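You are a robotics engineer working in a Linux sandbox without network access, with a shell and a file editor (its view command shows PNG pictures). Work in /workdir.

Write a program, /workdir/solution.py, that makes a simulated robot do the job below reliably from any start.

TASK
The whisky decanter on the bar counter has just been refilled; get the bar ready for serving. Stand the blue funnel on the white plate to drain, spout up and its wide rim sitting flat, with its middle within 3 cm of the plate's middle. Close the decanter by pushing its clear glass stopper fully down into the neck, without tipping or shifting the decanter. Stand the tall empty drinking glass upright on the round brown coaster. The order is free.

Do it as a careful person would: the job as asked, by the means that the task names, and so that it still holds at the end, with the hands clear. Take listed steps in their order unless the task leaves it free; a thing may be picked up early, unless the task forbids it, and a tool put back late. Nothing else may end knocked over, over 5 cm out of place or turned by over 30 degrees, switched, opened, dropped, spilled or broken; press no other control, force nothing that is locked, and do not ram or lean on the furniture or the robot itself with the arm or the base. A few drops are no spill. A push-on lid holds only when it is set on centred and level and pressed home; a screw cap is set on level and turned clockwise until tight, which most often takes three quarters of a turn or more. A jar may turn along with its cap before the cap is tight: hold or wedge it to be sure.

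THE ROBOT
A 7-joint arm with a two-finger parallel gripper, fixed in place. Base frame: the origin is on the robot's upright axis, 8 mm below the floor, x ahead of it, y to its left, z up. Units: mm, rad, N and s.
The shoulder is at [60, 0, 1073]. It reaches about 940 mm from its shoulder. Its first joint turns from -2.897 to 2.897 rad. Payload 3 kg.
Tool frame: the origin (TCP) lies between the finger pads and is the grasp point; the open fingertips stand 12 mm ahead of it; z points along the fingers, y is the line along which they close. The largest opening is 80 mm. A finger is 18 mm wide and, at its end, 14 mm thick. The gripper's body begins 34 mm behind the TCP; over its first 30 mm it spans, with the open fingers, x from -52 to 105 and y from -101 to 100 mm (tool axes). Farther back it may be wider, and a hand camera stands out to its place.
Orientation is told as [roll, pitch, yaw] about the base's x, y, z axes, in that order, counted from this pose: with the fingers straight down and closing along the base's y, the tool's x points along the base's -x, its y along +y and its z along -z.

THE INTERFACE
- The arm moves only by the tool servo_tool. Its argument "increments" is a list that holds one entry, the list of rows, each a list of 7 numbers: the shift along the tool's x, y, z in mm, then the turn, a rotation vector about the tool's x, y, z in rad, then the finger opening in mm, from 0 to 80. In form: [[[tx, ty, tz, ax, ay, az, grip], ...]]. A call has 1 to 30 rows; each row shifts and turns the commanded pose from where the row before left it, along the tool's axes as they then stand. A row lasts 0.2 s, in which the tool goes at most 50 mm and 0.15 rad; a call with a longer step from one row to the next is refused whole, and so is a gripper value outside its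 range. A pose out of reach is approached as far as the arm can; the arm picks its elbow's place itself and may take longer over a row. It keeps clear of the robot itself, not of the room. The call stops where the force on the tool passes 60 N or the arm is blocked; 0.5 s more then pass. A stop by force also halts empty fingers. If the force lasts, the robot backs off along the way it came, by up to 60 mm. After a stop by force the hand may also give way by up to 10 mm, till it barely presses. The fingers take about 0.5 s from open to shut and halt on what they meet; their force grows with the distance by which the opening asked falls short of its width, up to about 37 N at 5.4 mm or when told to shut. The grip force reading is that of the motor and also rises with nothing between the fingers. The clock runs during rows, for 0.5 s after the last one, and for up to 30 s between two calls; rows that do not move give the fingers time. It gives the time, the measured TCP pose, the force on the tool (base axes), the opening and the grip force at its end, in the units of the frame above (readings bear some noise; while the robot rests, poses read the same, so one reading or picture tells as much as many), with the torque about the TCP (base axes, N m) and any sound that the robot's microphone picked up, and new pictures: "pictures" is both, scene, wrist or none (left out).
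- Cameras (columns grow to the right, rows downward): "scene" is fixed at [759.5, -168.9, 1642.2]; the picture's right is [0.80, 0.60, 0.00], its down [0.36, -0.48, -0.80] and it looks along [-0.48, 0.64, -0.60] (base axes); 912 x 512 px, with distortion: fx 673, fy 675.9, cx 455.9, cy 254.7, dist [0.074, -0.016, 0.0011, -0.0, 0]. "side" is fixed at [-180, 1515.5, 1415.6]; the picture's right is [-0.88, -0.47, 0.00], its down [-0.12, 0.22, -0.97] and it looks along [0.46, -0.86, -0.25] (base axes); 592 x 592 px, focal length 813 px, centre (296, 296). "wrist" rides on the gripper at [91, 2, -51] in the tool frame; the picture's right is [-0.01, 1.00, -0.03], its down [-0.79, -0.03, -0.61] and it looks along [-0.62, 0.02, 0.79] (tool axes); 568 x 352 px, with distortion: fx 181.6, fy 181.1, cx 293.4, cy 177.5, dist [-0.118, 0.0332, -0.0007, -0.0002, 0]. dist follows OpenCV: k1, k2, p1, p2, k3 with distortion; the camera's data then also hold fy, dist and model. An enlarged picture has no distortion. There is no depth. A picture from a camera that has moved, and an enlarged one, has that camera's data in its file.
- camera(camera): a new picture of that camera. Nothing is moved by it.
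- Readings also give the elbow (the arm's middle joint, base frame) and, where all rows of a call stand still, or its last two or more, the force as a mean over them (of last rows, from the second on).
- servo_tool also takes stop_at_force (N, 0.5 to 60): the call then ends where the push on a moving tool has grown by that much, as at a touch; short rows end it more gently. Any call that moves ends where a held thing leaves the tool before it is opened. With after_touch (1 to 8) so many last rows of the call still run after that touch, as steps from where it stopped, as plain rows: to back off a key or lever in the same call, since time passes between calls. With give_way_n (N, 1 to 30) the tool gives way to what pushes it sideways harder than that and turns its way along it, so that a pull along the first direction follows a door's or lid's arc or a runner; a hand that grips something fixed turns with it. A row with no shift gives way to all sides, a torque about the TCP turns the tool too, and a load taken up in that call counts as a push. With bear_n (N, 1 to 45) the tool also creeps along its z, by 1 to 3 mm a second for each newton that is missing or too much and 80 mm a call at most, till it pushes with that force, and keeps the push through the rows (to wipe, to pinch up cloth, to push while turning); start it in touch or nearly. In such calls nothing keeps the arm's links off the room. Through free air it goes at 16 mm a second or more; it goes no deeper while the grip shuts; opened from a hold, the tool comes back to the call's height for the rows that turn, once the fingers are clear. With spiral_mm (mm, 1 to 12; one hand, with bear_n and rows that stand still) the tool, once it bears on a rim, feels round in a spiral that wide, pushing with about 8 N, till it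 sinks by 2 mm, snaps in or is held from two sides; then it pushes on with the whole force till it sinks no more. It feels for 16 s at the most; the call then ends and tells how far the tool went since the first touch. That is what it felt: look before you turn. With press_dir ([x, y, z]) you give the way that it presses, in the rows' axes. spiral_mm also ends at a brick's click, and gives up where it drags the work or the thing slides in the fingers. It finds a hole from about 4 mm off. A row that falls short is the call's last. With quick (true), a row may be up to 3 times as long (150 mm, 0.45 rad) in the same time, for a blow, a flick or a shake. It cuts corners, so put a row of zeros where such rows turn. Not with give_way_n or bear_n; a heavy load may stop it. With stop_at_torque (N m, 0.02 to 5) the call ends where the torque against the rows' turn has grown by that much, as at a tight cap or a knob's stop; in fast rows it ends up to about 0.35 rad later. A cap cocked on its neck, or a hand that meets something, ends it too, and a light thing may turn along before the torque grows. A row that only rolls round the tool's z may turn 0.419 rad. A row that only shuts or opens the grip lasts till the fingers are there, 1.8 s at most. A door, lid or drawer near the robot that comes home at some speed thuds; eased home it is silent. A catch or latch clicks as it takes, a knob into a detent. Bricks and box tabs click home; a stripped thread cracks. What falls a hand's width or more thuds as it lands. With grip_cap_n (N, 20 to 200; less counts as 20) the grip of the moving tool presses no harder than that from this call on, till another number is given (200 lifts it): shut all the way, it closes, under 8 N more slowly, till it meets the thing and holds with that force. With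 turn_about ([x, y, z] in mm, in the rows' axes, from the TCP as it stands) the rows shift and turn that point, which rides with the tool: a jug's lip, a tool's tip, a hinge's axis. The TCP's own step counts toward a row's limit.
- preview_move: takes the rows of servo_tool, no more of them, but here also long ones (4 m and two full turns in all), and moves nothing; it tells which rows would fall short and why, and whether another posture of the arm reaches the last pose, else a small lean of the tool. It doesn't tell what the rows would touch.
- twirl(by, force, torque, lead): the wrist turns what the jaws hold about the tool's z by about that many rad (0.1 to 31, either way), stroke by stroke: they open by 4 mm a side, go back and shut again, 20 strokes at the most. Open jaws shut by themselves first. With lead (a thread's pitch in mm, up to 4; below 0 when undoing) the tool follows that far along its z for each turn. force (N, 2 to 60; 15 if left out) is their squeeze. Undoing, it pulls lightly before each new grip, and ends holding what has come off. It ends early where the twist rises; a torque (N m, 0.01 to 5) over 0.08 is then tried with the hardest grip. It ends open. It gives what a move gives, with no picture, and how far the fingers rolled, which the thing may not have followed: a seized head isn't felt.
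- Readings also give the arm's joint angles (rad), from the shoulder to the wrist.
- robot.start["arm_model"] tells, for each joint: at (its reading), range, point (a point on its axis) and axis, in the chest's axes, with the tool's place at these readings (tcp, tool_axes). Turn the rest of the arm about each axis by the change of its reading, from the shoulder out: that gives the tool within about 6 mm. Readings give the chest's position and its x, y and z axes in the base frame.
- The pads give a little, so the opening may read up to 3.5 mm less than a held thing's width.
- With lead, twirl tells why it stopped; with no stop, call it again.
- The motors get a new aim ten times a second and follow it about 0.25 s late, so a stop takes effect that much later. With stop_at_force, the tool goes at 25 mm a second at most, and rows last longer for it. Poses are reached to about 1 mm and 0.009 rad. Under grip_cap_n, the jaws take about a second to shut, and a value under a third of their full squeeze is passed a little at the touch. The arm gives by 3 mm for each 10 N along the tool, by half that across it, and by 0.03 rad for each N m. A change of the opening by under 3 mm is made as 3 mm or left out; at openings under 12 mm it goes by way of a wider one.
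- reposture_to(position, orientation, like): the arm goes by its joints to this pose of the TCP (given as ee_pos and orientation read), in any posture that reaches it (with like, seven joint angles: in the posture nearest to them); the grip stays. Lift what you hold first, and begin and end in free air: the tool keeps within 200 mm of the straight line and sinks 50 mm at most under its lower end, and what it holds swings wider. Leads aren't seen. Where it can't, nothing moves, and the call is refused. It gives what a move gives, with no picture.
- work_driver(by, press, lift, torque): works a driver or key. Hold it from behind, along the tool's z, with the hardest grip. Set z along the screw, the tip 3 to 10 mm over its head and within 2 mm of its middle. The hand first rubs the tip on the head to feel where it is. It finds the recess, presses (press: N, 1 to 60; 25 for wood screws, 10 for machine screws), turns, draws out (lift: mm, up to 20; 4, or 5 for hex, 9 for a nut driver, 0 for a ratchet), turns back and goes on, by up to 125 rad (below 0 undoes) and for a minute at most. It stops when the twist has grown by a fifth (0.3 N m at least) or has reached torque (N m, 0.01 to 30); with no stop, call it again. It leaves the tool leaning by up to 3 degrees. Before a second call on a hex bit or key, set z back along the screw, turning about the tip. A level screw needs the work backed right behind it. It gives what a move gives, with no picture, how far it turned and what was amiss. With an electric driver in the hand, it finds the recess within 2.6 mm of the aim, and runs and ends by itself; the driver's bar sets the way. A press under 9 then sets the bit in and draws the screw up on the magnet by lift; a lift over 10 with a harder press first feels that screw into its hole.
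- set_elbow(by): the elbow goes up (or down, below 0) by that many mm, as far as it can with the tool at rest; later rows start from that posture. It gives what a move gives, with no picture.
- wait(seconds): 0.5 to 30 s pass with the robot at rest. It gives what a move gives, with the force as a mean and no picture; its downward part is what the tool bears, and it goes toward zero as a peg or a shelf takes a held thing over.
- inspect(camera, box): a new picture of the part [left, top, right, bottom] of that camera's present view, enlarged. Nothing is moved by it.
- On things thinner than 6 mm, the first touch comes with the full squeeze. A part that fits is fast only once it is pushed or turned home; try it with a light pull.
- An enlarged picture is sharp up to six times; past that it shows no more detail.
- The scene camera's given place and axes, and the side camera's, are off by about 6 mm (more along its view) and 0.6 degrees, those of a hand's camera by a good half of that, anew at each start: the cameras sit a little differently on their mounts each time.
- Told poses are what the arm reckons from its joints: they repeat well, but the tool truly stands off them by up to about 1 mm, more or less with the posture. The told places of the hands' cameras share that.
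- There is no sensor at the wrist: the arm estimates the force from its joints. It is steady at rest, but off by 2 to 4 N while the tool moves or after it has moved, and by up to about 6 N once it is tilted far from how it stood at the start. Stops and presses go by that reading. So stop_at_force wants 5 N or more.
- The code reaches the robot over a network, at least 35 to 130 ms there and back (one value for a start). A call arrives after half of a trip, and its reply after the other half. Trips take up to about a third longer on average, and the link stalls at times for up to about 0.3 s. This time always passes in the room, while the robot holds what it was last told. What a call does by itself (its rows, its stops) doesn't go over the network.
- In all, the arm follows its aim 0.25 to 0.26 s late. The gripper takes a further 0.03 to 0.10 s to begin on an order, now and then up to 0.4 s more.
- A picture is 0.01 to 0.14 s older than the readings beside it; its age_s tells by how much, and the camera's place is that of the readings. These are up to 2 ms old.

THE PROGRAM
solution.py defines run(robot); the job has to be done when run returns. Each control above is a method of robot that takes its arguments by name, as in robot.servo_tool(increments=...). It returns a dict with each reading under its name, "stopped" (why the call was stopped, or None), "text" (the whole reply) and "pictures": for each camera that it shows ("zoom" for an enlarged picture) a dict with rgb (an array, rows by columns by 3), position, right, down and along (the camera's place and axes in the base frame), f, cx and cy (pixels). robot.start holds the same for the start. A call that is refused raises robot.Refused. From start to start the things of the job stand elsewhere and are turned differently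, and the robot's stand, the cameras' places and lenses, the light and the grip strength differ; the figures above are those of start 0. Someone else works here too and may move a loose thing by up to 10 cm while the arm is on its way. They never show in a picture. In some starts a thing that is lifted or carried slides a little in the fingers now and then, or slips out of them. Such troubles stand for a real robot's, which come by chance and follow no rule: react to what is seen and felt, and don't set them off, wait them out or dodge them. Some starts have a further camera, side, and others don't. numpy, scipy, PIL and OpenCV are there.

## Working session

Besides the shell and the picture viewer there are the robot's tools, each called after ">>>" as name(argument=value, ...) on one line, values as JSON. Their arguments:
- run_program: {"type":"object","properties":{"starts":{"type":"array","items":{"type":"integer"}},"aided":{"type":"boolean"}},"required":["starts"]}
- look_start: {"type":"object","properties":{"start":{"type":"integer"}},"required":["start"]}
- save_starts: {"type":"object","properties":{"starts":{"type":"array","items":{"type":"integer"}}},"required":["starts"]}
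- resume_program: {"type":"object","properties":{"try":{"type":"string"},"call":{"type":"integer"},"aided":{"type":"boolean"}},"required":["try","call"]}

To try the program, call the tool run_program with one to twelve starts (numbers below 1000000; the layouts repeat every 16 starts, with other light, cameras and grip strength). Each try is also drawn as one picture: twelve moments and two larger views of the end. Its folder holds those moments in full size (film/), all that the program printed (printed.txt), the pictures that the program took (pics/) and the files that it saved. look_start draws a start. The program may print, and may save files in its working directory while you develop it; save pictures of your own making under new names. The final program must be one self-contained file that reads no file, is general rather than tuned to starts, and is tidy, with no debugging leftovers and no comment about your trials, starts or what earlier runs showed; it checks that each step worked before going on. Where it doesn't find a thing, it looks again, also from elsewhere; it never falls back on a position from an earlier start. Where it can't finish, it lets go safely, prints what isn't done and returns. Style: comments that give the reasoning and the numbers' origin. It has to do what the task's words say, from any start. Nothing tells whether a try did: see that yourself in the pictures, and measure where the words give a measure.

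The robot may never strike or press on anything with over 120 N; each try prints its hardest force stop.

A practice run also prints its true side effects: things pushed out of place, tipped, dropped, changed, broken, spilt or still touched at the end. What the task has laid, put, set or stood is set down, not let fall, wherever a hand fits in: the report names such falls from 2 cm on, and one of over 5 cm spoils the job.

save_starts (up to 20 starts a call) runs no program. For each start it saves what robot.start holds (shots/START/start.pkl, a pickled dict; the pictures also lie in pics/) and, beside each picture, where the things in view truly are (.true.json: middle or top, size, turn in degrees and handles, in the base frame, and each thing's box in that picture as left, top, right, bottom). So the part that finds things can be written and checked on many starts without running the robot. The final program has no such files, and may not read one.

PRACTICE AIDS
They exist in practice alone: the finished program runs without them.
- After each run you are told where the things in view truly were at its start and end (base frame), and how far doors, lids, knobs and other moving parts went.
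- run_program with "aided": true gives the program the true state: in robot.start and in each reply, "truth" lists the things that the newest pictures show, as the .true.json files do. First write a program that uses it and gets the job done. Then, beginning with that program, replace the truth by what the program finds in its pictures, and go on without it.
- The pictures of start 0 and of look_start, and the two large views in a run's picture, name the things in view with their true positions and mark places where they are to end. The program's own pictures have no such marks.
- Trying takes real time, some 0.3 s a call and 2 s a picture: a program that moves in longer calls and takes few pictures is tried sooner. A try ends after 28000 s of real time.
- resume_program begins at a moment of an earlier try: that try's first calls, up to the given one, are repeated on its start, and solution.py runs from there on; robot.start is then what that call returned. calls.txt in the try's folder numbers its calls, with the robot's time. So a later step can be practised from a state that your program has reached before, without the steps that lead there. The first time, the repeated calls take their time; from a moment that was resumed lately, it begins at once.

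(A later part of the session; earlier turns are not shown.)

```bash
cd /workdir && ls -la && ls src runs && wc -l src/*.py && cat src/00_head.py src/10_kin.py src/20_view.py
```

```text
total 116
drwxr-xr-x  8 agent agent  4096 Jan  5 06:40 .
drwxr-xr-x 22 root  root   4096 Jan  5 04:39 ..
-rw-r--r--  1 agent agent  4697 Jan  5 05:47 base0.py
-rw-r--r--  1 agent agent  1467 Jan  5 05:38 cam.py
-rw-r--r--  1 agent agent  1083 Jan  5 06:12 dev_log.py
-rw-r--r--  1 agent agent  1771 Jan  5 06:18 exp1.py
-rw-r--r--  1 agent agent  1223 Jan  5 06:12 lib.py
-rw-r--r--  1 agent agent   491 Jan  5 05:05 mont.py
drwxr-xr-x  2 agent agent  4096 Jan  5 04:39 pics
-rw-r--r--  1 agent agent  1907 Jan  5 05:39 room.py
drwxr-xr-x 21 agent agent  4096 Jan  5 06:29 runs
drwxr-xr-x 38 agent agent  4096 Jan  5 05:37 shots
-rw-r--r--  1 agent agent 17782 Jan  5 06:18 solution.py
drwxr-xr-x  2 agent agent  4096 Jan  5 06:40 src
drwxr-xr-x  3 agent agent  4096 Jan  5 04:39 start0
-rw-r--r--  1 agent agent  1092 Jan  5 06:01 t1.py
-rw-r--r--  1 agent agent   656 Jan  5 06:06 t2.py
-rw-r--r--  1 agent agent  1161 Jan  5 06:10 t3.py
-rw-r--r--  1 agent agent   824 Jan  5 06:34 t4.py
-rw-r--r--  1 agent agent   695 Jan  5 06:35 t5.py
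-rw-r--r--  1 agent agent  1871 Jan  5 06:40 t6.py
-rw-r--r--  1 agent agent   625 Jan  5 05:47 tile.py
-rw-r--r--  1 agent agent   584 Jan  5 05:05 tr.py
drwxr-xr-x  2 agent agent  4096 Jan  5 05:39 v
runs:
003_start3
004_start3
005_start19
005_start3
006_start32
006_start33
006_start46
007_start48
007_start49
007_start50
007_start51
007_start52
007_start53
007_start54
007_start55
007_start56
007_start57
007_start58
007_start59

src:
00_head.py
10_kin.py
20_view.py
30_counter.py
40_things.py
60_robot.py
   41 src/00_head.py
  101 src/10_kin.py
   86 src/20_view.py
  129 src/30_counter.py
  252 src/40_things.py
   36 src/60_robot.py
  645 total
"""Get the bar ready: glass on the coaster, funnel on the plate, stopper in the decanter.

The hand camera surveys the counter.  Each thing is found by matching its
shape, a solid of revolution, in several pictures at once; the same outlines
correct the cameras' mounting errors.  All else on the counter becomes a
height map that, with the wall cabinet, the moves are planned around.  Every
thing is looked at again just before it is touched and after it is let go.

Units: mm, rad, N.  Places are in the base frame unless they are called
(u, v, w): along the counter's front edge, toward the wall, and above the top.
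"""
import cv2
import numpy as np
from scipy import ndimage
from scipy.spatial.transform import Rotation

UP = np.array([0.0, 0.0, 1.0])


class Trouble(Exception):
    """A step did not work out; the text tells what was seen or felt."""


def unit(v):
    return v / np.maximum(np.linalg.norm(v, axis=-1, keepdims=True), 1e-9)


def level(angle):
    """Horizontal unit vectors at these angles from the x axis."""
    return np.stack([np.cos(angle), np.sin(angle), np.zeros_like(angle)], -1)


def ramp(x, low, high):
    """0 at low, 1 at high, straight between and level beyond."""
    return np.clip((x - low) / (high - low), 0, 1)


def turn(vector):
    return Rotation.from_rotvec(vector).as_matrix()


# ---------------------------------------------------------------- the arm's shape

SHOULDER = np.array([60.0, 0.0, 1073.0])
FINGERS_DOWN = np.diag([-1.0, 1.0, -1.0])    # the tool's axes at orientation 0

# Link lengths, as the points of arm_model give them.  Both long links are
# cranked at the elbow, and the last joint's axis passes beside the wrist.
UPPER_ARM, FOREARM, CRANK, WRIST_OFFSET, HAND_LENGTH = 316.0, 384.0, 82.5, 88.0, 207.2

# Balls (x, y, z, radius) that cover the links, each in the frame that
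# link_frames gives it.  The forearm bulges to its left beside the wrist.
LINK_BALLS = [
    [(0, 0, 130, 62), (0, 0, 220, 62), (82, 40, 316, 66), (82, -40, 316, 66)],
    [(0, 0, -300, 62), (0, 0, -230, 58), (0, 45, -170, 52), (0, 80, -110, 42),
     (0, 88, -55, 42), (0, 78, 0, 54), (0, 5, 0, 56)],
    [(45, 0, 0, 50), (88, 0, -36, 50), (88, 0, 10, 50), (88, 0, 55, 48), (88, 0, 88, 48)],
    # The hand, in the tool frame: body, the grip above it, the box on its
    # back, and the camera with its bracket.
    [(0, y, z, 28) for y in (-78, -39, 0, 39, 78) for z in (-60, -100)]
    + [(0, -72, -122, 30), (-32, 0, -62, 32), (55, 0, -85, 22), (98, 0, -62, 28)],
]


def axes_of(orientation):
    return Rotation.from_euler("xyz", orientation).as_matrix() @ FINGERS_DOWN


def about(axis, angle):
    """Matrices that turn about the x (0), y (1) or z (2) axis."""
    angle = np.asarray(angle, float)
    i, j = (axis + 1) % 3, (axis + 2) % 3
    m = np.zeros(angle.shape + (3, 3))
    m[..., axis, axis] = 1
    m[..., i, i] = m[..., j, j] = np.cos(angle)
    m[..., j, i] = np.sin(angle)
    m[..., i, j] = -m[..., j, i]
    return m


def bearing(point):
    """The direction in which a point lies from the arm's upright axis."""
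    point = np.asarray(point)
    return np.arctan2(point[..., 1] - SHOULDER[1], point[..., 0] - SHOULDER[0])


def hand_axes(heading, tilt, roll):
    """Fingers leaning by tilt from straight down toward heading.  At roll 0
    the camera trails under them, at roll -pi it rides on top."""
    return about(2, heading) @ about(1, -np.asarray(tilt)) @ FINGERS_DOWN @ about(2, roll)


def link_frames(q):
    """(origin, axes) of upper arm, forearm, wrist and tool at joint angles q."""
    q = np.moveaxis(np.asarray(q, float), -1, 0)
    upper = about(2, q[0]) @ about(1, q[1]) @ about(2, q[2])
    bent = upper @ about(1, q[3])
    wrist = SHOULDER + upper @ [CRANK, 0, UPPER_ARM] + bent @ [-CRANK, 0, FOREARM]
    fore = bent @ about(2, q[4])
    head = fore @ about(1, q[5])
    tcp = wrist + head @ [-WRIST_OFFSET, 0, HAND_LENGTH]
    return [(SHOULDER + 0 * tcp, upper), (wrist, fore), (wrist, head * [-1, -1, 1]),
            (tcp, head @ about(2, q[6]))]


def arm_balls(q):
    """Middles and radii of the balls that cover the arm and the hand's body."""
    middles = [origin[..., None, :] + np.array(balls)[:, :3] @ np.swapaxes(axes, -1, -2)
               for (origin, axes), balls in zip(link_frames(q), LINK_BALLS)]
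    return np.concatenate(middles, -2), np.concatenate(LINK_BALLS)[:, 3]


def posture(tcp, axes):
    """Joint angles for tool poses, elbow up, with all links in the one plane
    through the shoulder and the tool's z (joint 5 at zero).  This has a closed
    form and passes smoothly through a straight wrist.  NaN if out of reach."""
    z = axes[..., 2]
    left = unit(np.cross(tcp - SHOULDER, z))
    wrist = tcp - SHOULDER - HAND_LENGTH * z + WRIST_OFFSET * np.cross(left, z)
    span = np.linalg.norm(wrist, axis=-1)
    a, b = np.hypot(UPPER_ARM, CRANK), np.hypot(FOREARM, CRANK)
    with np.errstate(invalid="ignore"):
        rise = np.arccos((span**2 + a * a - b * b) / (2 * span * a)) + np.arctan(CRANK / UPPER_ARM)
        fall = np.arccos((span**2 + b * b - a * a) / (2 * span * b)) + np.arctan(CRANK / FOREARM)
    ahead = unit(wrist)
    below = np.cross(left, ahead)
    upper = np.cos(rise)[..., None] * ahead - np.sin(rise)[..., None] * below
    fore = np.cos(fall)[..., None] * ahead + np.sin(fall)[..., None] * below

    def angle(start, end, axis):
        return np.arctan2((np.cross(start, end) * axis).sum(-1), (start * end).sum(-1))

    # Of the two ways to aim the upper arm, take the one that faces the work.
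    hinge = unit(np.cross(UP, upper) + 1e-7 * left)
    hinge = hinge * np.sign((hinge * left).sum(-1))[..., None]
    # The last joint's range is centred on -pi/4.
    roll = (angle(left, axes[..., 1], z) + 1.25 * np.pi) % (2 * np.pi) - 1.25 * np.pi
    return np.stack([np.arctan2(-hinge[..., 0], hinge[..., 1]), angle(UP, upper, hinge),
                     angle(hinge, left, upper), rise + fall, 0 * span,
                     angle(fore, z, left), roll], -1)


# ---------------------------------------------------------------- pictures

class View:
    """A picture with its camera.  `error` is shared by all views of a camera:
    how far it truly sits from its told place (shift and turn, in its own axes)."""

    def __init__(self, camera, picture, reading, error):
        self.camera, self.error = camera, error
        self.told_place = np.array(picture["position"], float)
        self.told_axes = Rotation.from_matrix(
            [picture["right"], picture["down"], picture["along"]]).as_matrix()
        self.focal = np.array([picture["f"], picture.get("fy", picture["f"])])
        # The told centre counts from the picture's corner, not its first pixel.
        self.centre = np.array([picture["cx"], picture["cy"]]) - 0.5
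        self.dist = np.array(picture.get("dist", np.zeros(5)), float)
        self.rgb = np.asarray(picture["rgb"])
        self.size = np.array(self.rgb.shape[1::-1])
        # Logarithms make contrasts independent of exposure and colour cast.
        self.log = np.log(cv2.GaussianBlur(self.rgb.astype(np.float32), (0, 0), 0.6) + 12)
        self.grey = self.log.mean(2)
        self.open = self._unhidden(reading)

    def pose(self):
        return (self.told_place + self.error[:3] @ self.told_axes,
                turn(self.error[3:]) @ self.told_axes)

    @property
    def place(self):
        return self.told_place + self.error[:3] @ self.told_axes

    def project(self, points):
        place, axes = self.pose()
        p = (points - place) @ axes.T
        depth = np.maximum(p[..., 2], 1.0)
        x, y = p[..., 0] / depth, p[..., 1] / depth
        k1, k2, p1, p2, k3 = self.dist
        r = np.minimum(x * x + y * y, 6.0)      # the polynomial is void far outside
        gain = 1 + r * (k1 + r * (k2 + r * k3)) + 2 * np.clip(p1 * y + p2 * x, -0.1, 0.1)
        return np.stack([x * gain + p2 * r, y * gain + p1 * r], -1) * self.focal + self.centre

    def rays(self, pixels):
        """The directions in which these pixels look."""
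        matrix = np.array([[self.focal[0], 0, self.centre[0]],
                           [0, self.focal[1], self.centre[1]], [0, 0, 1]])
        flat = cv2.undistortPointsIter(pixels.reshape(-1, 1, 2).astype(float), matrix, self.dist,
                                       None, None, (cv2.TERM_CRITERIA_COUNT, 20, 0))[:, 0]
        return (np.c_[flat, np.ones(len(flat))] @ self.pose()[1]).reshape(pixels.shape[:-1] + (3,))

    def scale(self, point):
        """Pixels for each mm at that point."""
        place, axes = self.pose()
        return self.focal[0] / max((point - place) @ axes[2], 1.0)

    def sees(self, pixels):
        return sample(self.open, pixels) > 0.99

    def _unhidden(self, reading):
        """1 where the robot itself is not in the picture."""
        mask = np.ones(self.grey.shape, np.float32)
        tcp, axes = np.array(reading["ee_pos"]), axes_of(reading["orientation"])
        half = reading["finger_gap"] / 2
        for side in (-1, 1):
            finger = [(x, side * (half + y), z) for x in (-12, 12)
                      for y, z in ((-2, 15), (17, 15), (-2, -40), (32, -40))]
            corners = self.project(tcp + np.array(finger) @ axes.T)
            cv2.fillConvexPoly(mask, cv2.convexHull(corners.astype(np.int32)), 0)
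        if self.camera == "wrist":
            edge = self.project(tcp + np.linspace((20, -130, -31), (20, 130, -31), 12) @ axes.T)
            cv2.fillPoly(mask, [np.vstack([edge, edge[::-1] * (1, 0) + (0, 9999)]).astype(np.int32)], 0)
        else:
            for middle, radius in zip(*arm_balls(reading["joint angles"])):
                if self.scale(middle) * radius < self.focal[0]:
                    cv2.circle(mask, self.project(middle).astype(int),
                               int(1.2 * radius * self.scale(middle)), 0, -1)
        return mask


def sample(image, pixels):
    """The image's values at pixels of any array shape; 0 outside it."""
    flat = np.clip(pixels, -9, 9999).astype(np.float32).reshape(-1, 2)
    grid = np.vstack([flat, np.zeros((-len(flat) % 512 or 512, 2), np.float32)])
    values = cv2.remap(image, grid.reshape(-1, 512, 2), None, cv2.INTER_LINEAR)
    return values.reshape((-1,) + image.shape[2:])[:len(flat)].reshape(
        pixels.shape[:-1] + image.shape[2:])
```

```bash
cd /workdir && cat src/30_counter.py src/60_robot.py
```

```text
# ---------------------------------------------------------------- the counter

# The furniture's measures, triangulated from the cameras.  The top juts out
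# over BAY_WIDTH from its left corner and runs on to the right STEP further back.
# The wall steps back too, at the right end of the cabinet that hangs over the bay.
BAY_WIDTH, STEP, WALL, FAR_WALL = 670.0, 132.0, 530.0, 595.0
CABINET_WIDTH, CABINET_FRONT, CABINET_UNDERSIDE = 640.0, 198.0, 435.0
USUAL_HEIGHT = 915.0       # a kitchen top; only the first guess for measuring it

# Stretches of the top's outline: from, to, and the direction into the top.
COUNTER_EDGES = [((0, 0), (BAY_WIDTH, 0), (0, 1)), ((0, 0), (0, WALL), (1, 0)),
                 ((BAY_WIDTH, 0), (BAY_WIDTH, STEP), (-1, 0)),
                 ((BAY_WIDTH, STEP), (BAY_WIDTH + 500, STEP), (0, 1))]


class Counter:
    """The counter's frame: x, y, z of the top's front left corner, and its turn."""

    def __init__(self, state):
        self.state = np.array(state, float)

    @property
    def height(self):
        return self.state[2]

    def to_base(self, uvw):
        return self.state[:3] + np.asarray(uvw, float) @ about(2, self.state[3]).T

    def to_local(self, points):
        return (points - self.state[:3]) @ about(2, self.state[3])


def mesh(us, vs, w=0.0):
    """A grid of points, indexed [u, v]."""
    u, v = np.meshgrid(us, vs, indexing="ij")
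    return np.stack([u, v, np.full(u.shape, w)], -1).astype(float)


def find_counter(views):
    """Lay the pictures onto the top's plane and try the outline at every turn
    and shift: the top is lighter than whatever lies beyond its edges.
    Gives the counter and the share of its outline that was seen."""
    cell, n = 8.0, 180
    line = cell * np.arange(-n, n + 1)
    plane = mesh(line + SHOULDER[0], line, USUAL_HEIGHT)
    slope, seen = np.zeros(plane.shape[:2] + (2,), np.float32), 0
    for view in views:
        pixels = view.project(plane)
        valid = ndimage.binary_erosion(view.sees(pixels), iterations=4)
        if valid.any():
            grey = ndimage.median_filter(sample(view.grey, pixels), 5)
            light = ramp(ndimage.maximum_filter(grey, 7) - np.percentile(grey[valid], 90), -0.7, -0.35)
            g = np.stack(np.gradient(ndimage.gaussian_filter(grey, 1.5)), -1)
            slope += g * (valid * light / (np.linalg.norm(g, axis=-1) + 0.04))[..., None]
            seen = seen + valid
    slope /= np.sqrt(np.maximum(seen, 1))[..., None]

    # The work is within reach, so the shoulder stands before the bay.
    us, vs = n + np.arange(-125, 30), n + np.arange(15, 90)
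    best = (-np.inf, None)
    for yaw in np.radians(np.arange(-180, 180, 1.5)):
        axes = about(2, yaw)[:2, :2]
        index = (plane[..., :2] - SHOULDER[:2]) @ axes.T / cell + n
        turned = sample(slope, index[..., ::-1]) @ axes
        sums = np.cumsum(turned[..., 0], 1), np.cumsum(turned[..., 1], 0)
        score, length = 0, 0
        for start, end, inward in COUNTER_EDGES:
            table = sums[abs(inward[1])]
            a, b = (np.round(np.array(p) / cell).astype(int) for p in (start, end))
            score = score + sum(inward) * (table[np.ix_(us + b[0], vs + b[1])]
                                           - table[np.ix_(us + a[0], vs + a[1])])
            length += abs(b - a).sum()
        i, j = np.unravel_index(score.argmax(), score.shape)
        if score[i, j] / length > best[0]:
            corner = SHOULDER[:2] + axes @ [line[us[i]], line[vs[j]]]
            best = (score[i, j] / length, Counter([*corner, USUAL_HEIGHT, yaw]))
    return best[1], best[0]


def backdrop(view, counter):
    """What the bare furniture would look like.  Sets view.tint, the picture's
    log colour less that of top or wall, and view.backed, 1 where one of those
    two light, plain surfaces lies behind the pixel."""
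    shrink = 4
    small = view.log[shrink // 2::shrink, shrink // 2::shrink]
    pixels = np.indices(small.shape[:2])[::-1].transpose(1, 2, 0) * shrink + shrink // 2
    eye = counter.to_local(view.place)
    rays = view.rays(pixels) @ about(2, counter.state[3])

    def meet(axis, value):
        along = (value - eye[axis]) / (rays[..., axis] + 1e-12)
        return np.moveaxis(eye + np.where(along > 0, along, np.nan)[..., None] * rays, -1, 0)

    u, v, _ = meet(2, 0)
    top = ((u > 6) & (u < 1400) & (v > np.where(u < BAY_WIDTH - 6, 6, STEP + 6))
           & (v < np.where(u < CABINET_WIDTH, WALL, FAR_WALL)))
    u, _, w = meet(1, WALL)
    wall = (u > 6) & (u < CABINET_WIDTH) & (w > 0) & (w < CABINET_UNDERSIDE)
    u, _, w = meet(1, FAR_WALL)
    far_wall = (u > CABINET_WIDTH) & (u < 1400) & (w > 0) & (w < CABINET_UNDERSIDE)
    u, v, _ = meet(2, CABINET_UNDERSIDE)
    hidden = (u > -20) & (u < CABINET_WIDTH + 20) & (v > CABINET_FRONT - 20) & (eye[2] > CABINET_UNDERSIDE)

    plain = np.zeros_like(small) + (np.median(small[top], 0) if top.any() else 0)
    backed = np.zeros(top.shape, np.float32)
    for surface in (far_wall & ~hidden, top & ~hidden, wall & ~hidden):
        if surface.sum() > 30:
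            # Smooth ever more finely, leaving out what stands out from the last round.
            guess = np.median(small[surface], 0)
            for width, tolerance in ((20, 0.35), (10, 0.2), (7, 0.13), (7, 0.1)):
                weight = (surface * np.exp(-(contrast(small - guess) / tolerance) ** 2)
                          + 1e-4 * surface + 1e-12).astype(np.float32)
                guess = (cv2.GaussianBlur(small * weight[..., None], (0, 0), width)
                         / cv2.GaussianBlur(weight, (0, 0), width)[..., None])
            plain[surface], backed[surface] = guess[surface], 1

    def full(image):
        return cv2.resize(image.astype(np.float32), tuple(view.size))

    view.tint, view.backed = view.log - full(plain), full(backed)
    view.open = view.open * (full(hidden) == 0)


def contrast(tint):
    """How much a colour stands out.  Shade changes brightness but hardly hue."""
    grey = tint.mean(-1, keepdims=True)
    return np.hypot(grey[..., 0], 2 * np.linalg.norm(tint - grey, axis=-1))


# ---------------------------------------------------------------- driving the robot

class Eyes:
    """Takes pictures, enlarged onto what matters."""

    def __init__(self, robot, arm):
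        self.robot, self.arm = robot, arm
        pictures = robot.start["pictures"]
        self.errors = {camera: np.zeros(6) for camera in pictures}
        self.first = {camera: View(camera, picture, robot.start, self.errors[camera])
                      for camera, picture in pictures.items()}
        self.first_pose = arm.tcp, arm.axes
        self.fixed = [camera for camera in pictures if camera != "wrist"]

    def look(self, camera, points=None):
        """A picture that just holds these points, or else the whole view."""
        box = None if points is None else self._box(camera, np.asarray(points))
        if box is None:
            picture = self.robot.camera(camera=camera)["pictures"][camera]
        else:
            picture = self.robot.inspect(camera=camera, box=box)["pictures"]["zoom"]
        return View(camera, picture, self.arm.reading, self.errors[camera])

    def _box(self, camera, points):
        view = self.first[camera]
        if camera == "wrist":
            # It rides with the tool, so its first picture still tells what lies where.
            tcp, axes = self.first_pose
            points = tcp + (points - self.arm.tcp) @ self.arm.axes @ axes.T
        pixels = np.clip(view.project(points), 0, view.size)
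        low, high = pixels.min(0), pixels.max(0)
        if (high - low).min() < 12:
            return None
        return [*map(float, low), *map(float, high)]
```

```bash
cd /workdir && cat src/40_things.py
```

```text
# ---------------------------------------------------------------- the things

# Profiles as (radius, height) from foot to top, read off enlarged pictures and
# split into convex parts.  The outline fit corrects each thing's size.
PROFILES = {
    "funnel": [[(57.3, 0), (57.3, 6), (55, 7), (8.5, 72)], [(8.5, 72), (5.8, 125)]],
    "coaster": [[(47.8, 0), (47.8, 7)]],
    "plate": [[(60, 0), (99, 18)]],
    "glass": [[(28.5, 0), (32, 145)]],
    "decanter": [[(40, 0), (45, 10), (45, 122), (18, 160)], [(18, 160), (16.5, 196)],
                 [(16.5, 196), (22, 204.5), (20, 207)]],
    "stopper": [[(9.3, 0), (10.3, 22)], [(19, 22), (9.5, 29)],
                [(9.5, 29), (24, 45), (24, 59), (9, 76)]],
}
BALL_HEIGHT, BALL_RADIUS, PLUG_LENGTH = 52.0, 23.0, 22.0     # the stopper's
RIM_RADIUS = 31.0                                            # mid-wall of the glass


def ring(radius, height, count=24, start=0.0):
    return radius * level(start + 2 * np.pi * np.arange(count) / count) + height * UP


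class Thing:
    """One thing of the job.  Its state is x, y, its foot's height over the top,
    its turn (which only the eight-sided stopper shows), and its relative size."""

    def __init__(self, name, counter, place, lift=0.0):
        self.name, self.counter = name, counter
        self.state = np.array([place[0], place[1], lift, 0.0, 1.0])

    @property
    def foot(self):
        return self.state[:3] + self.counter.height * UP

    @property
    def height(self):
        return PROFILES[self.name][-1][-1][1] * self.state[4]

    @property
    def top(self):
        return self.foot + self.height * UP

    def to_base(self, local):
        return self.foot + self.state[4] * np.asarray(local) @ about(2, self.state[3]).T

    def parts(self):
        """The corners of each convex part, in the thing's own frame."""
        sides = 8 if self.name == "stopper" else 48
        return [np.vstack([ring(r, h, sides) for r, h in part]) for part in PROFILES[self.name]]

    def outline(self, view):
        """Points (own frame) on the lines that show well in this view, and the
        outward normals of those lines in the picture."""
        parts = {"glass": [ring(RIM_RADIUS, 145, 48)], "plate": [ring(99, 18, 48)],
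                 "funnel": self.parts()}.get(self.name, self.parts()[-1:])
        hulls = []
        for corners in parts:
            pixels = view.project(self.to_base(corners)).astype(np.float32)
            order = cv2.convexHull(pixels, returnPoints=False)[:, 0]
            hulls.append((corners[order], pixels[order]))
        points, normals = [], []
        for corners, pixels in hulls:
            sides = np.roll(pixels, -1, 0) - pixels
            run = np.r_[0, np.cumsum(np.linalg.norm(sides, axis=1))]
            at = np.interp((np.arange(64) + 0.5) / 64 * run[-1], run, np.arange(len(run)))
            i, share = np.minimum(at.astype(int), len(sides) - 1), (at % 1)[:, None]
            free = [all(cv2.pointPolygonTest(other, p.tolist(), True) < -2
                        for _, other in hulls if other is not pixels)
                    for p in pixels[i] + share * sides[i]]
            points.append((corners[i] + share * (np.roll(corners, -1, 0) - corners)[i])[free])
            normals.append((unit(sides[i])[:, ::-1] * (1, -1))[free])
        return np.vstack(points), np.vstack(normals)


# ---------------------------------------------------------------- finding them

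def prepare(view, counter, point):
    """Adds the maps, each from 0 to 1, by which things near point are known."""
    backdrop(view, counter)
    red, green, blue = np.moveaxis(view.tint, -1, 0)
    view.blue = ramp(blue - red, 0.4, 0.8) * ramp(blue - green, 0.15, 0.35)
    view.brown = ramp(-green, 0.35, 0.7) * ramp(red - green, -0.05, 0.12)
    view.solid = ramp(contrast(view.tint), 0.25, 0.6)
    # Clear glass shows only as thin dark lines, where it mirrors the dim room.
    width = max(int(10 * view.scale(point)), 4) | 1
    dip = cv2.morphologyEx(view.grey, cv2.MORPH_BLACKHAT, disc(min(width, 41)))
    view.lines = cv2.GaussianBlur(ramp(dip, 0.04, 0.25), (0, 0), min(1.3 * view.scale(point), 9))
    return view


def disc(width):
    return cv2.getStructuringElement(cv2.MORPH_ELLIPSE, (width, width))


def likeness(name, view, feet):
    """How much this view looks as if the thing stood at each of the feet."""
    def at(image, offsets):
        return sample(image, view.project(feet[:, None] + offsets))

    def mean(image, *offsets):
        return np.mean([at(image, each).mean(1) for each in offsets], 0)

    def axis(*heights):
        return np.outer(heights, UP)

    sight = unit(feet + BALL_HEIGHT * UP - view.place)
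    side = unit(np.cross(sight, UP))[:, None]

    def flanks(radius, *heights):
        return np.concatenate([axis(*heights) + radius * side, axis(*heights) - radius * side], 1)

    def round_ball(radius):
        x, y, _ = ring(radius, 0, 20).T[..., None]
        return BALL_HEIGHT * UP + x * side + y * np.cross(side, sight[:, None])

    if name == "funnel":
        return (mean(view.blue, ring(48, 6, 12), axis(60, 80, 95, 110))
                - mean(view.blue, ring(70, 0, 12), flanks(24, 110, 125)))
    if name == "coaster":
        return mean(view.brown, ring(41, 7, 12), ring(20, 7, 5)) - mean(view.brown, ring(59, 3, 12))
    if name == "plate":
        inner, rim, outer = (at(view.grey, ring(r, 18, 20)) for r in (78, 92, 106))
        return (ramp(abs(rim - outer), 0.02, 0.15) - ramp(abs(rim - inner), 0.05, 0.25)).mean(1)
    if name == "glass":
        rim = at(view.lines, ring(RIM_RADIUS, 145, 20)) - at(view.lines, ring(RIM_RADIUS - 9, 145, 20))
        return (ramp(rim, 0, 0.4).mean(1) - 0.5 * mean(view.lines, ring(RIM_RADIUS + 9, 145, 10))
                - 0.5 * mean(view.solid, axis(40, 70, 100)))
    if name == "decanter":
        whisky = mean(view.brown, ring(22, 22, 8)) - mean(view.brown, flanks(54, 10, 25))
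        neck = mean(view.lines, ring(20.5, 205, 12), flanks(15.5, 168, 180, 192))
        return 0.4 * whisky + neck - 0.5 * mean(view.lines, flanks(27, 185, 195, 205))
    edge = ramp(at(view.lines, round_ball(BALL_RADIUS - 1)), 0, 0.5).mean(1)
    return (edge - 1.5 * mean(view.lines, round_ball(BALL_RADIUS + 9))
            - 0.5 * mean(view.solid, round_ball(10)[:, ::4]))


def search(name, views, counter, near=None, span=130.0, lift=0.0):
    """The best place for the thing, on the whole bay or within span of near,
    and its score.  The worst third of the views is left out: there it may be
    hidden by, or seen against, another thing."""
    if near is None:
        low, high = (0, 0), (BAY_WIDTH + 250, FAR_WALL - 20)
    else:
        low, high = counter.to_local(near)[:2] - span, counter.to_local(near)[:2] + span
    telling = {"glass": 145, "decanter": 200, "stopper": BALL_HEIGHT}.get(name, 10) * UP

    def scores(feet):
        table = np.array([np.where(view.sees(view.project(feet + telling)),
                                   likeness(name, view, feet), -9) for view in views])
        count = np.maximum(np.ceil((table > -9).sum(0) * 2 / 3), np.ceil(len(views) / 3))
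        ranked = np.maximum(-np.sort(-table, 0), 0)
        return (ranked * (np.arange(len(views))[:, None] < count)).sum(0) / count

    step = 5.0 if name in ("glass", "decanter", "stopper") else 8.0
    feet = counter.to_base(mesh(*map(np.arange, low, high, (step, step)), lift)).reshape(-1, 3)
    fine = mesh(*[np.linspace(-0.4, 0.4, 5) * step] * 2).reshape(-1, 3)
    feet = (feet[np.argsort(-scores(feet))[:20], None] + fine).reshape(-1, 3)
    score = scores(feet)
    return Thing(name, counter, feet[score.argmax()], lift), score.max()


# ---------------------------------------------------------------- measuring them

def counter_outline(counter, view):
    """Like Thing.outline, for the front and left edges of the top."""
    points, normals = [], []
    for start, end, inward in COUNTER_EDGES[:2]:
        line = np.linspace((*start, 0), (*end, 0), 40)
        pixels = view.project(counter.to_base(line))
        normal = unit(np.gradient(pixels, axis=0))[:, ::-1] * (1, -1)
        inside = view.project(counter.to_base(line + (*inward, 0))) - pixels
        points.append(line[1:-1])
        normals.append((-normal * np.sign((normal * inside).sum(1, keepdims=True)))[1:-1])
    return np.vstack(points), np.vstack(normals)


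def trace(model, view, reach):
    """Follows the model's outline in the view, up to reach mm to either side.
    Gives the outline's points, their normals, the pixels where the picture has
    them, and how clear each of these is (0 to 1)."""
    name = getattr(model, "name", "counter")
    points, normals = counter_outline(model, view) if name == "counter" else model.outline(view)
    places = model.to_base(points)
    pixels, scale = view.project(places), min(view.scale(places.mean(0)), 12)
    step = 0.5
    span = max(reach * scale, 1.5)
    offsets = step * np.arange(-int(span / step) - 8, int(span / step) + 9)
    across = pixels[:, None] + offsets[:, None] * normals[:, None]
    along = normals[:, None, ::-1] * (1, -1)
    rgb = np.mean([sample(view.rgb, across + k * along) for k in (-1.5, -0.5, 0.5, 1.5)], 0) + 8.0
    light = rgb.mean(2).max(1, keepdims=True)
    profile = (rgb[..., 0] - rgb[..., 2] if name == "funnel" else rgb.mean(2)) / light
    if name == "glass":         # a dark line as wide as the 2 mm wall
        blur = max(1.0 * scale, 1.0) / step
        response = 3 * blur**2 * ndimage.gaussian_filter1d(profile, blur, order=2)
    else:                       # a step to lighter, or less blue, outside
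        response = 4 / step * ndimage.gaussian_filter1d(profile, 0.8 / step, order=1)
        response = {"counter": -response, "plate": 2 * abs(response)}.get(name, response)
    peak = (response > np.roll(response, 1, 1)) & (response >= np.roll(response, -1, 1))
    appeal = np.sqrt(response.clip(0)) * peak * (abs(offsets) <= span) * (1 - 0.4 * (offsets / span) ** 2)
    best = appeal.argmax(1).clip(1, len(offsets) - 2)
    before, top, after = (response[np.arange(len(best)), best + k] for k in (-1, 0, 1))
    shift = offsets[best] + step * (0.5 * (before - after) / (before - 2 * top + after - 1e-9)).clip(-1, 1)
    clear = ramp(top, 0.04, 0.25) * (appeal.max(1) > 0) * view.sees(across).all(1)
    return points, normals, pixels + shift[:, None] * normals, clear


def adjust(models, views, unknowns, reaches):
    """Fits the models' outlines to the views.  Each unknown is (array, doubt):
    the array is changed in place, and doubt tells how far off each of its
    entries may be at the outset (0: not at all).  Gives, for each model, the
    share of its outline that the pictures bear out."""
    free = [(array, i, doubt[i]) for array, doubt in unknowns for i in np.flatnonzero(doubt)]
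    moved = np.zeros(len(free))                 # so far, in units of doubt
    for reach in reaches:
        traces = [(model, view, *trace(model, view, reach)) for model in models for view in views]
        traces = [t for t in traces if np.count_nonzero(t[-1]) >= 8]
        if not traces:
            return [0.0] * len(models)
        scales = [min(view.scale(model.to_base(points).mean(0)), 12) for model, view, points, *_ in traces]

        def misses():
            return np.concatenate([((view.project(model.to_base(points)) - found) * normals).sum(1) / scale
                                   for (model, view, points, normals, found, _), scale in zip(traces, scales)])

        miss, slopes = misses(), []
        for array, i, doubt in free:
            array[i] += 0.01 * doubt
            slopes.append((misses() - miss) / 0.01)
            array[i] -= 0.01 * doubt
        slopes = np.array(slopes).T
        # Half a pixel plus the profiles' own error; neighbours along a line err alike.
        noise = np.concatenate([np.full(len(t[2]), 0.4 + 0.5 / scale) for t, scale in zip(traces, scales)])
        clear = np.concatenate([t[-1] for t in traces])
        change = np.zeros(len(free))
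        for tolerance in np.geomspace(reach, reach / 5, 8):
            weight = 0.25 * clear / noise**2 / (1 + ((miss + slopes @ change) / np.maximum(tolerance, noise)) ** 2) ** 2
            change = -np.linalg.solve(slopes.T @ (weight[:, None] * slopes) + np.eye(len(free)),
                                      slopes.T @ (weight * miss) + moved)
        for (array, i, doubt), amount in zip(free, change):
            array[i] += amount * doubt
        moved += change
    owner = np.concatenate([np.full(len(t[2]), models.index(t[0])) for t in traces])
    borne = (clear > 0) & (abs(miss + slopes @ change) < 1.5 * noise)
    return [borne[owner == k].mean() if k in owner else 0.0 for k in range(len(models))]


# Mounting errors as the robot's description gives them: shift, then turn.
CAMERA_DOUBT = {"wrist": (3, 3, 5, 0.007, 0.007, 0.007), "scene": (6, 6, 12, 0.011, 0.011, 0.011),
                "side": (6, 6, 12, 0.011, 0.011, 0.011)}
```

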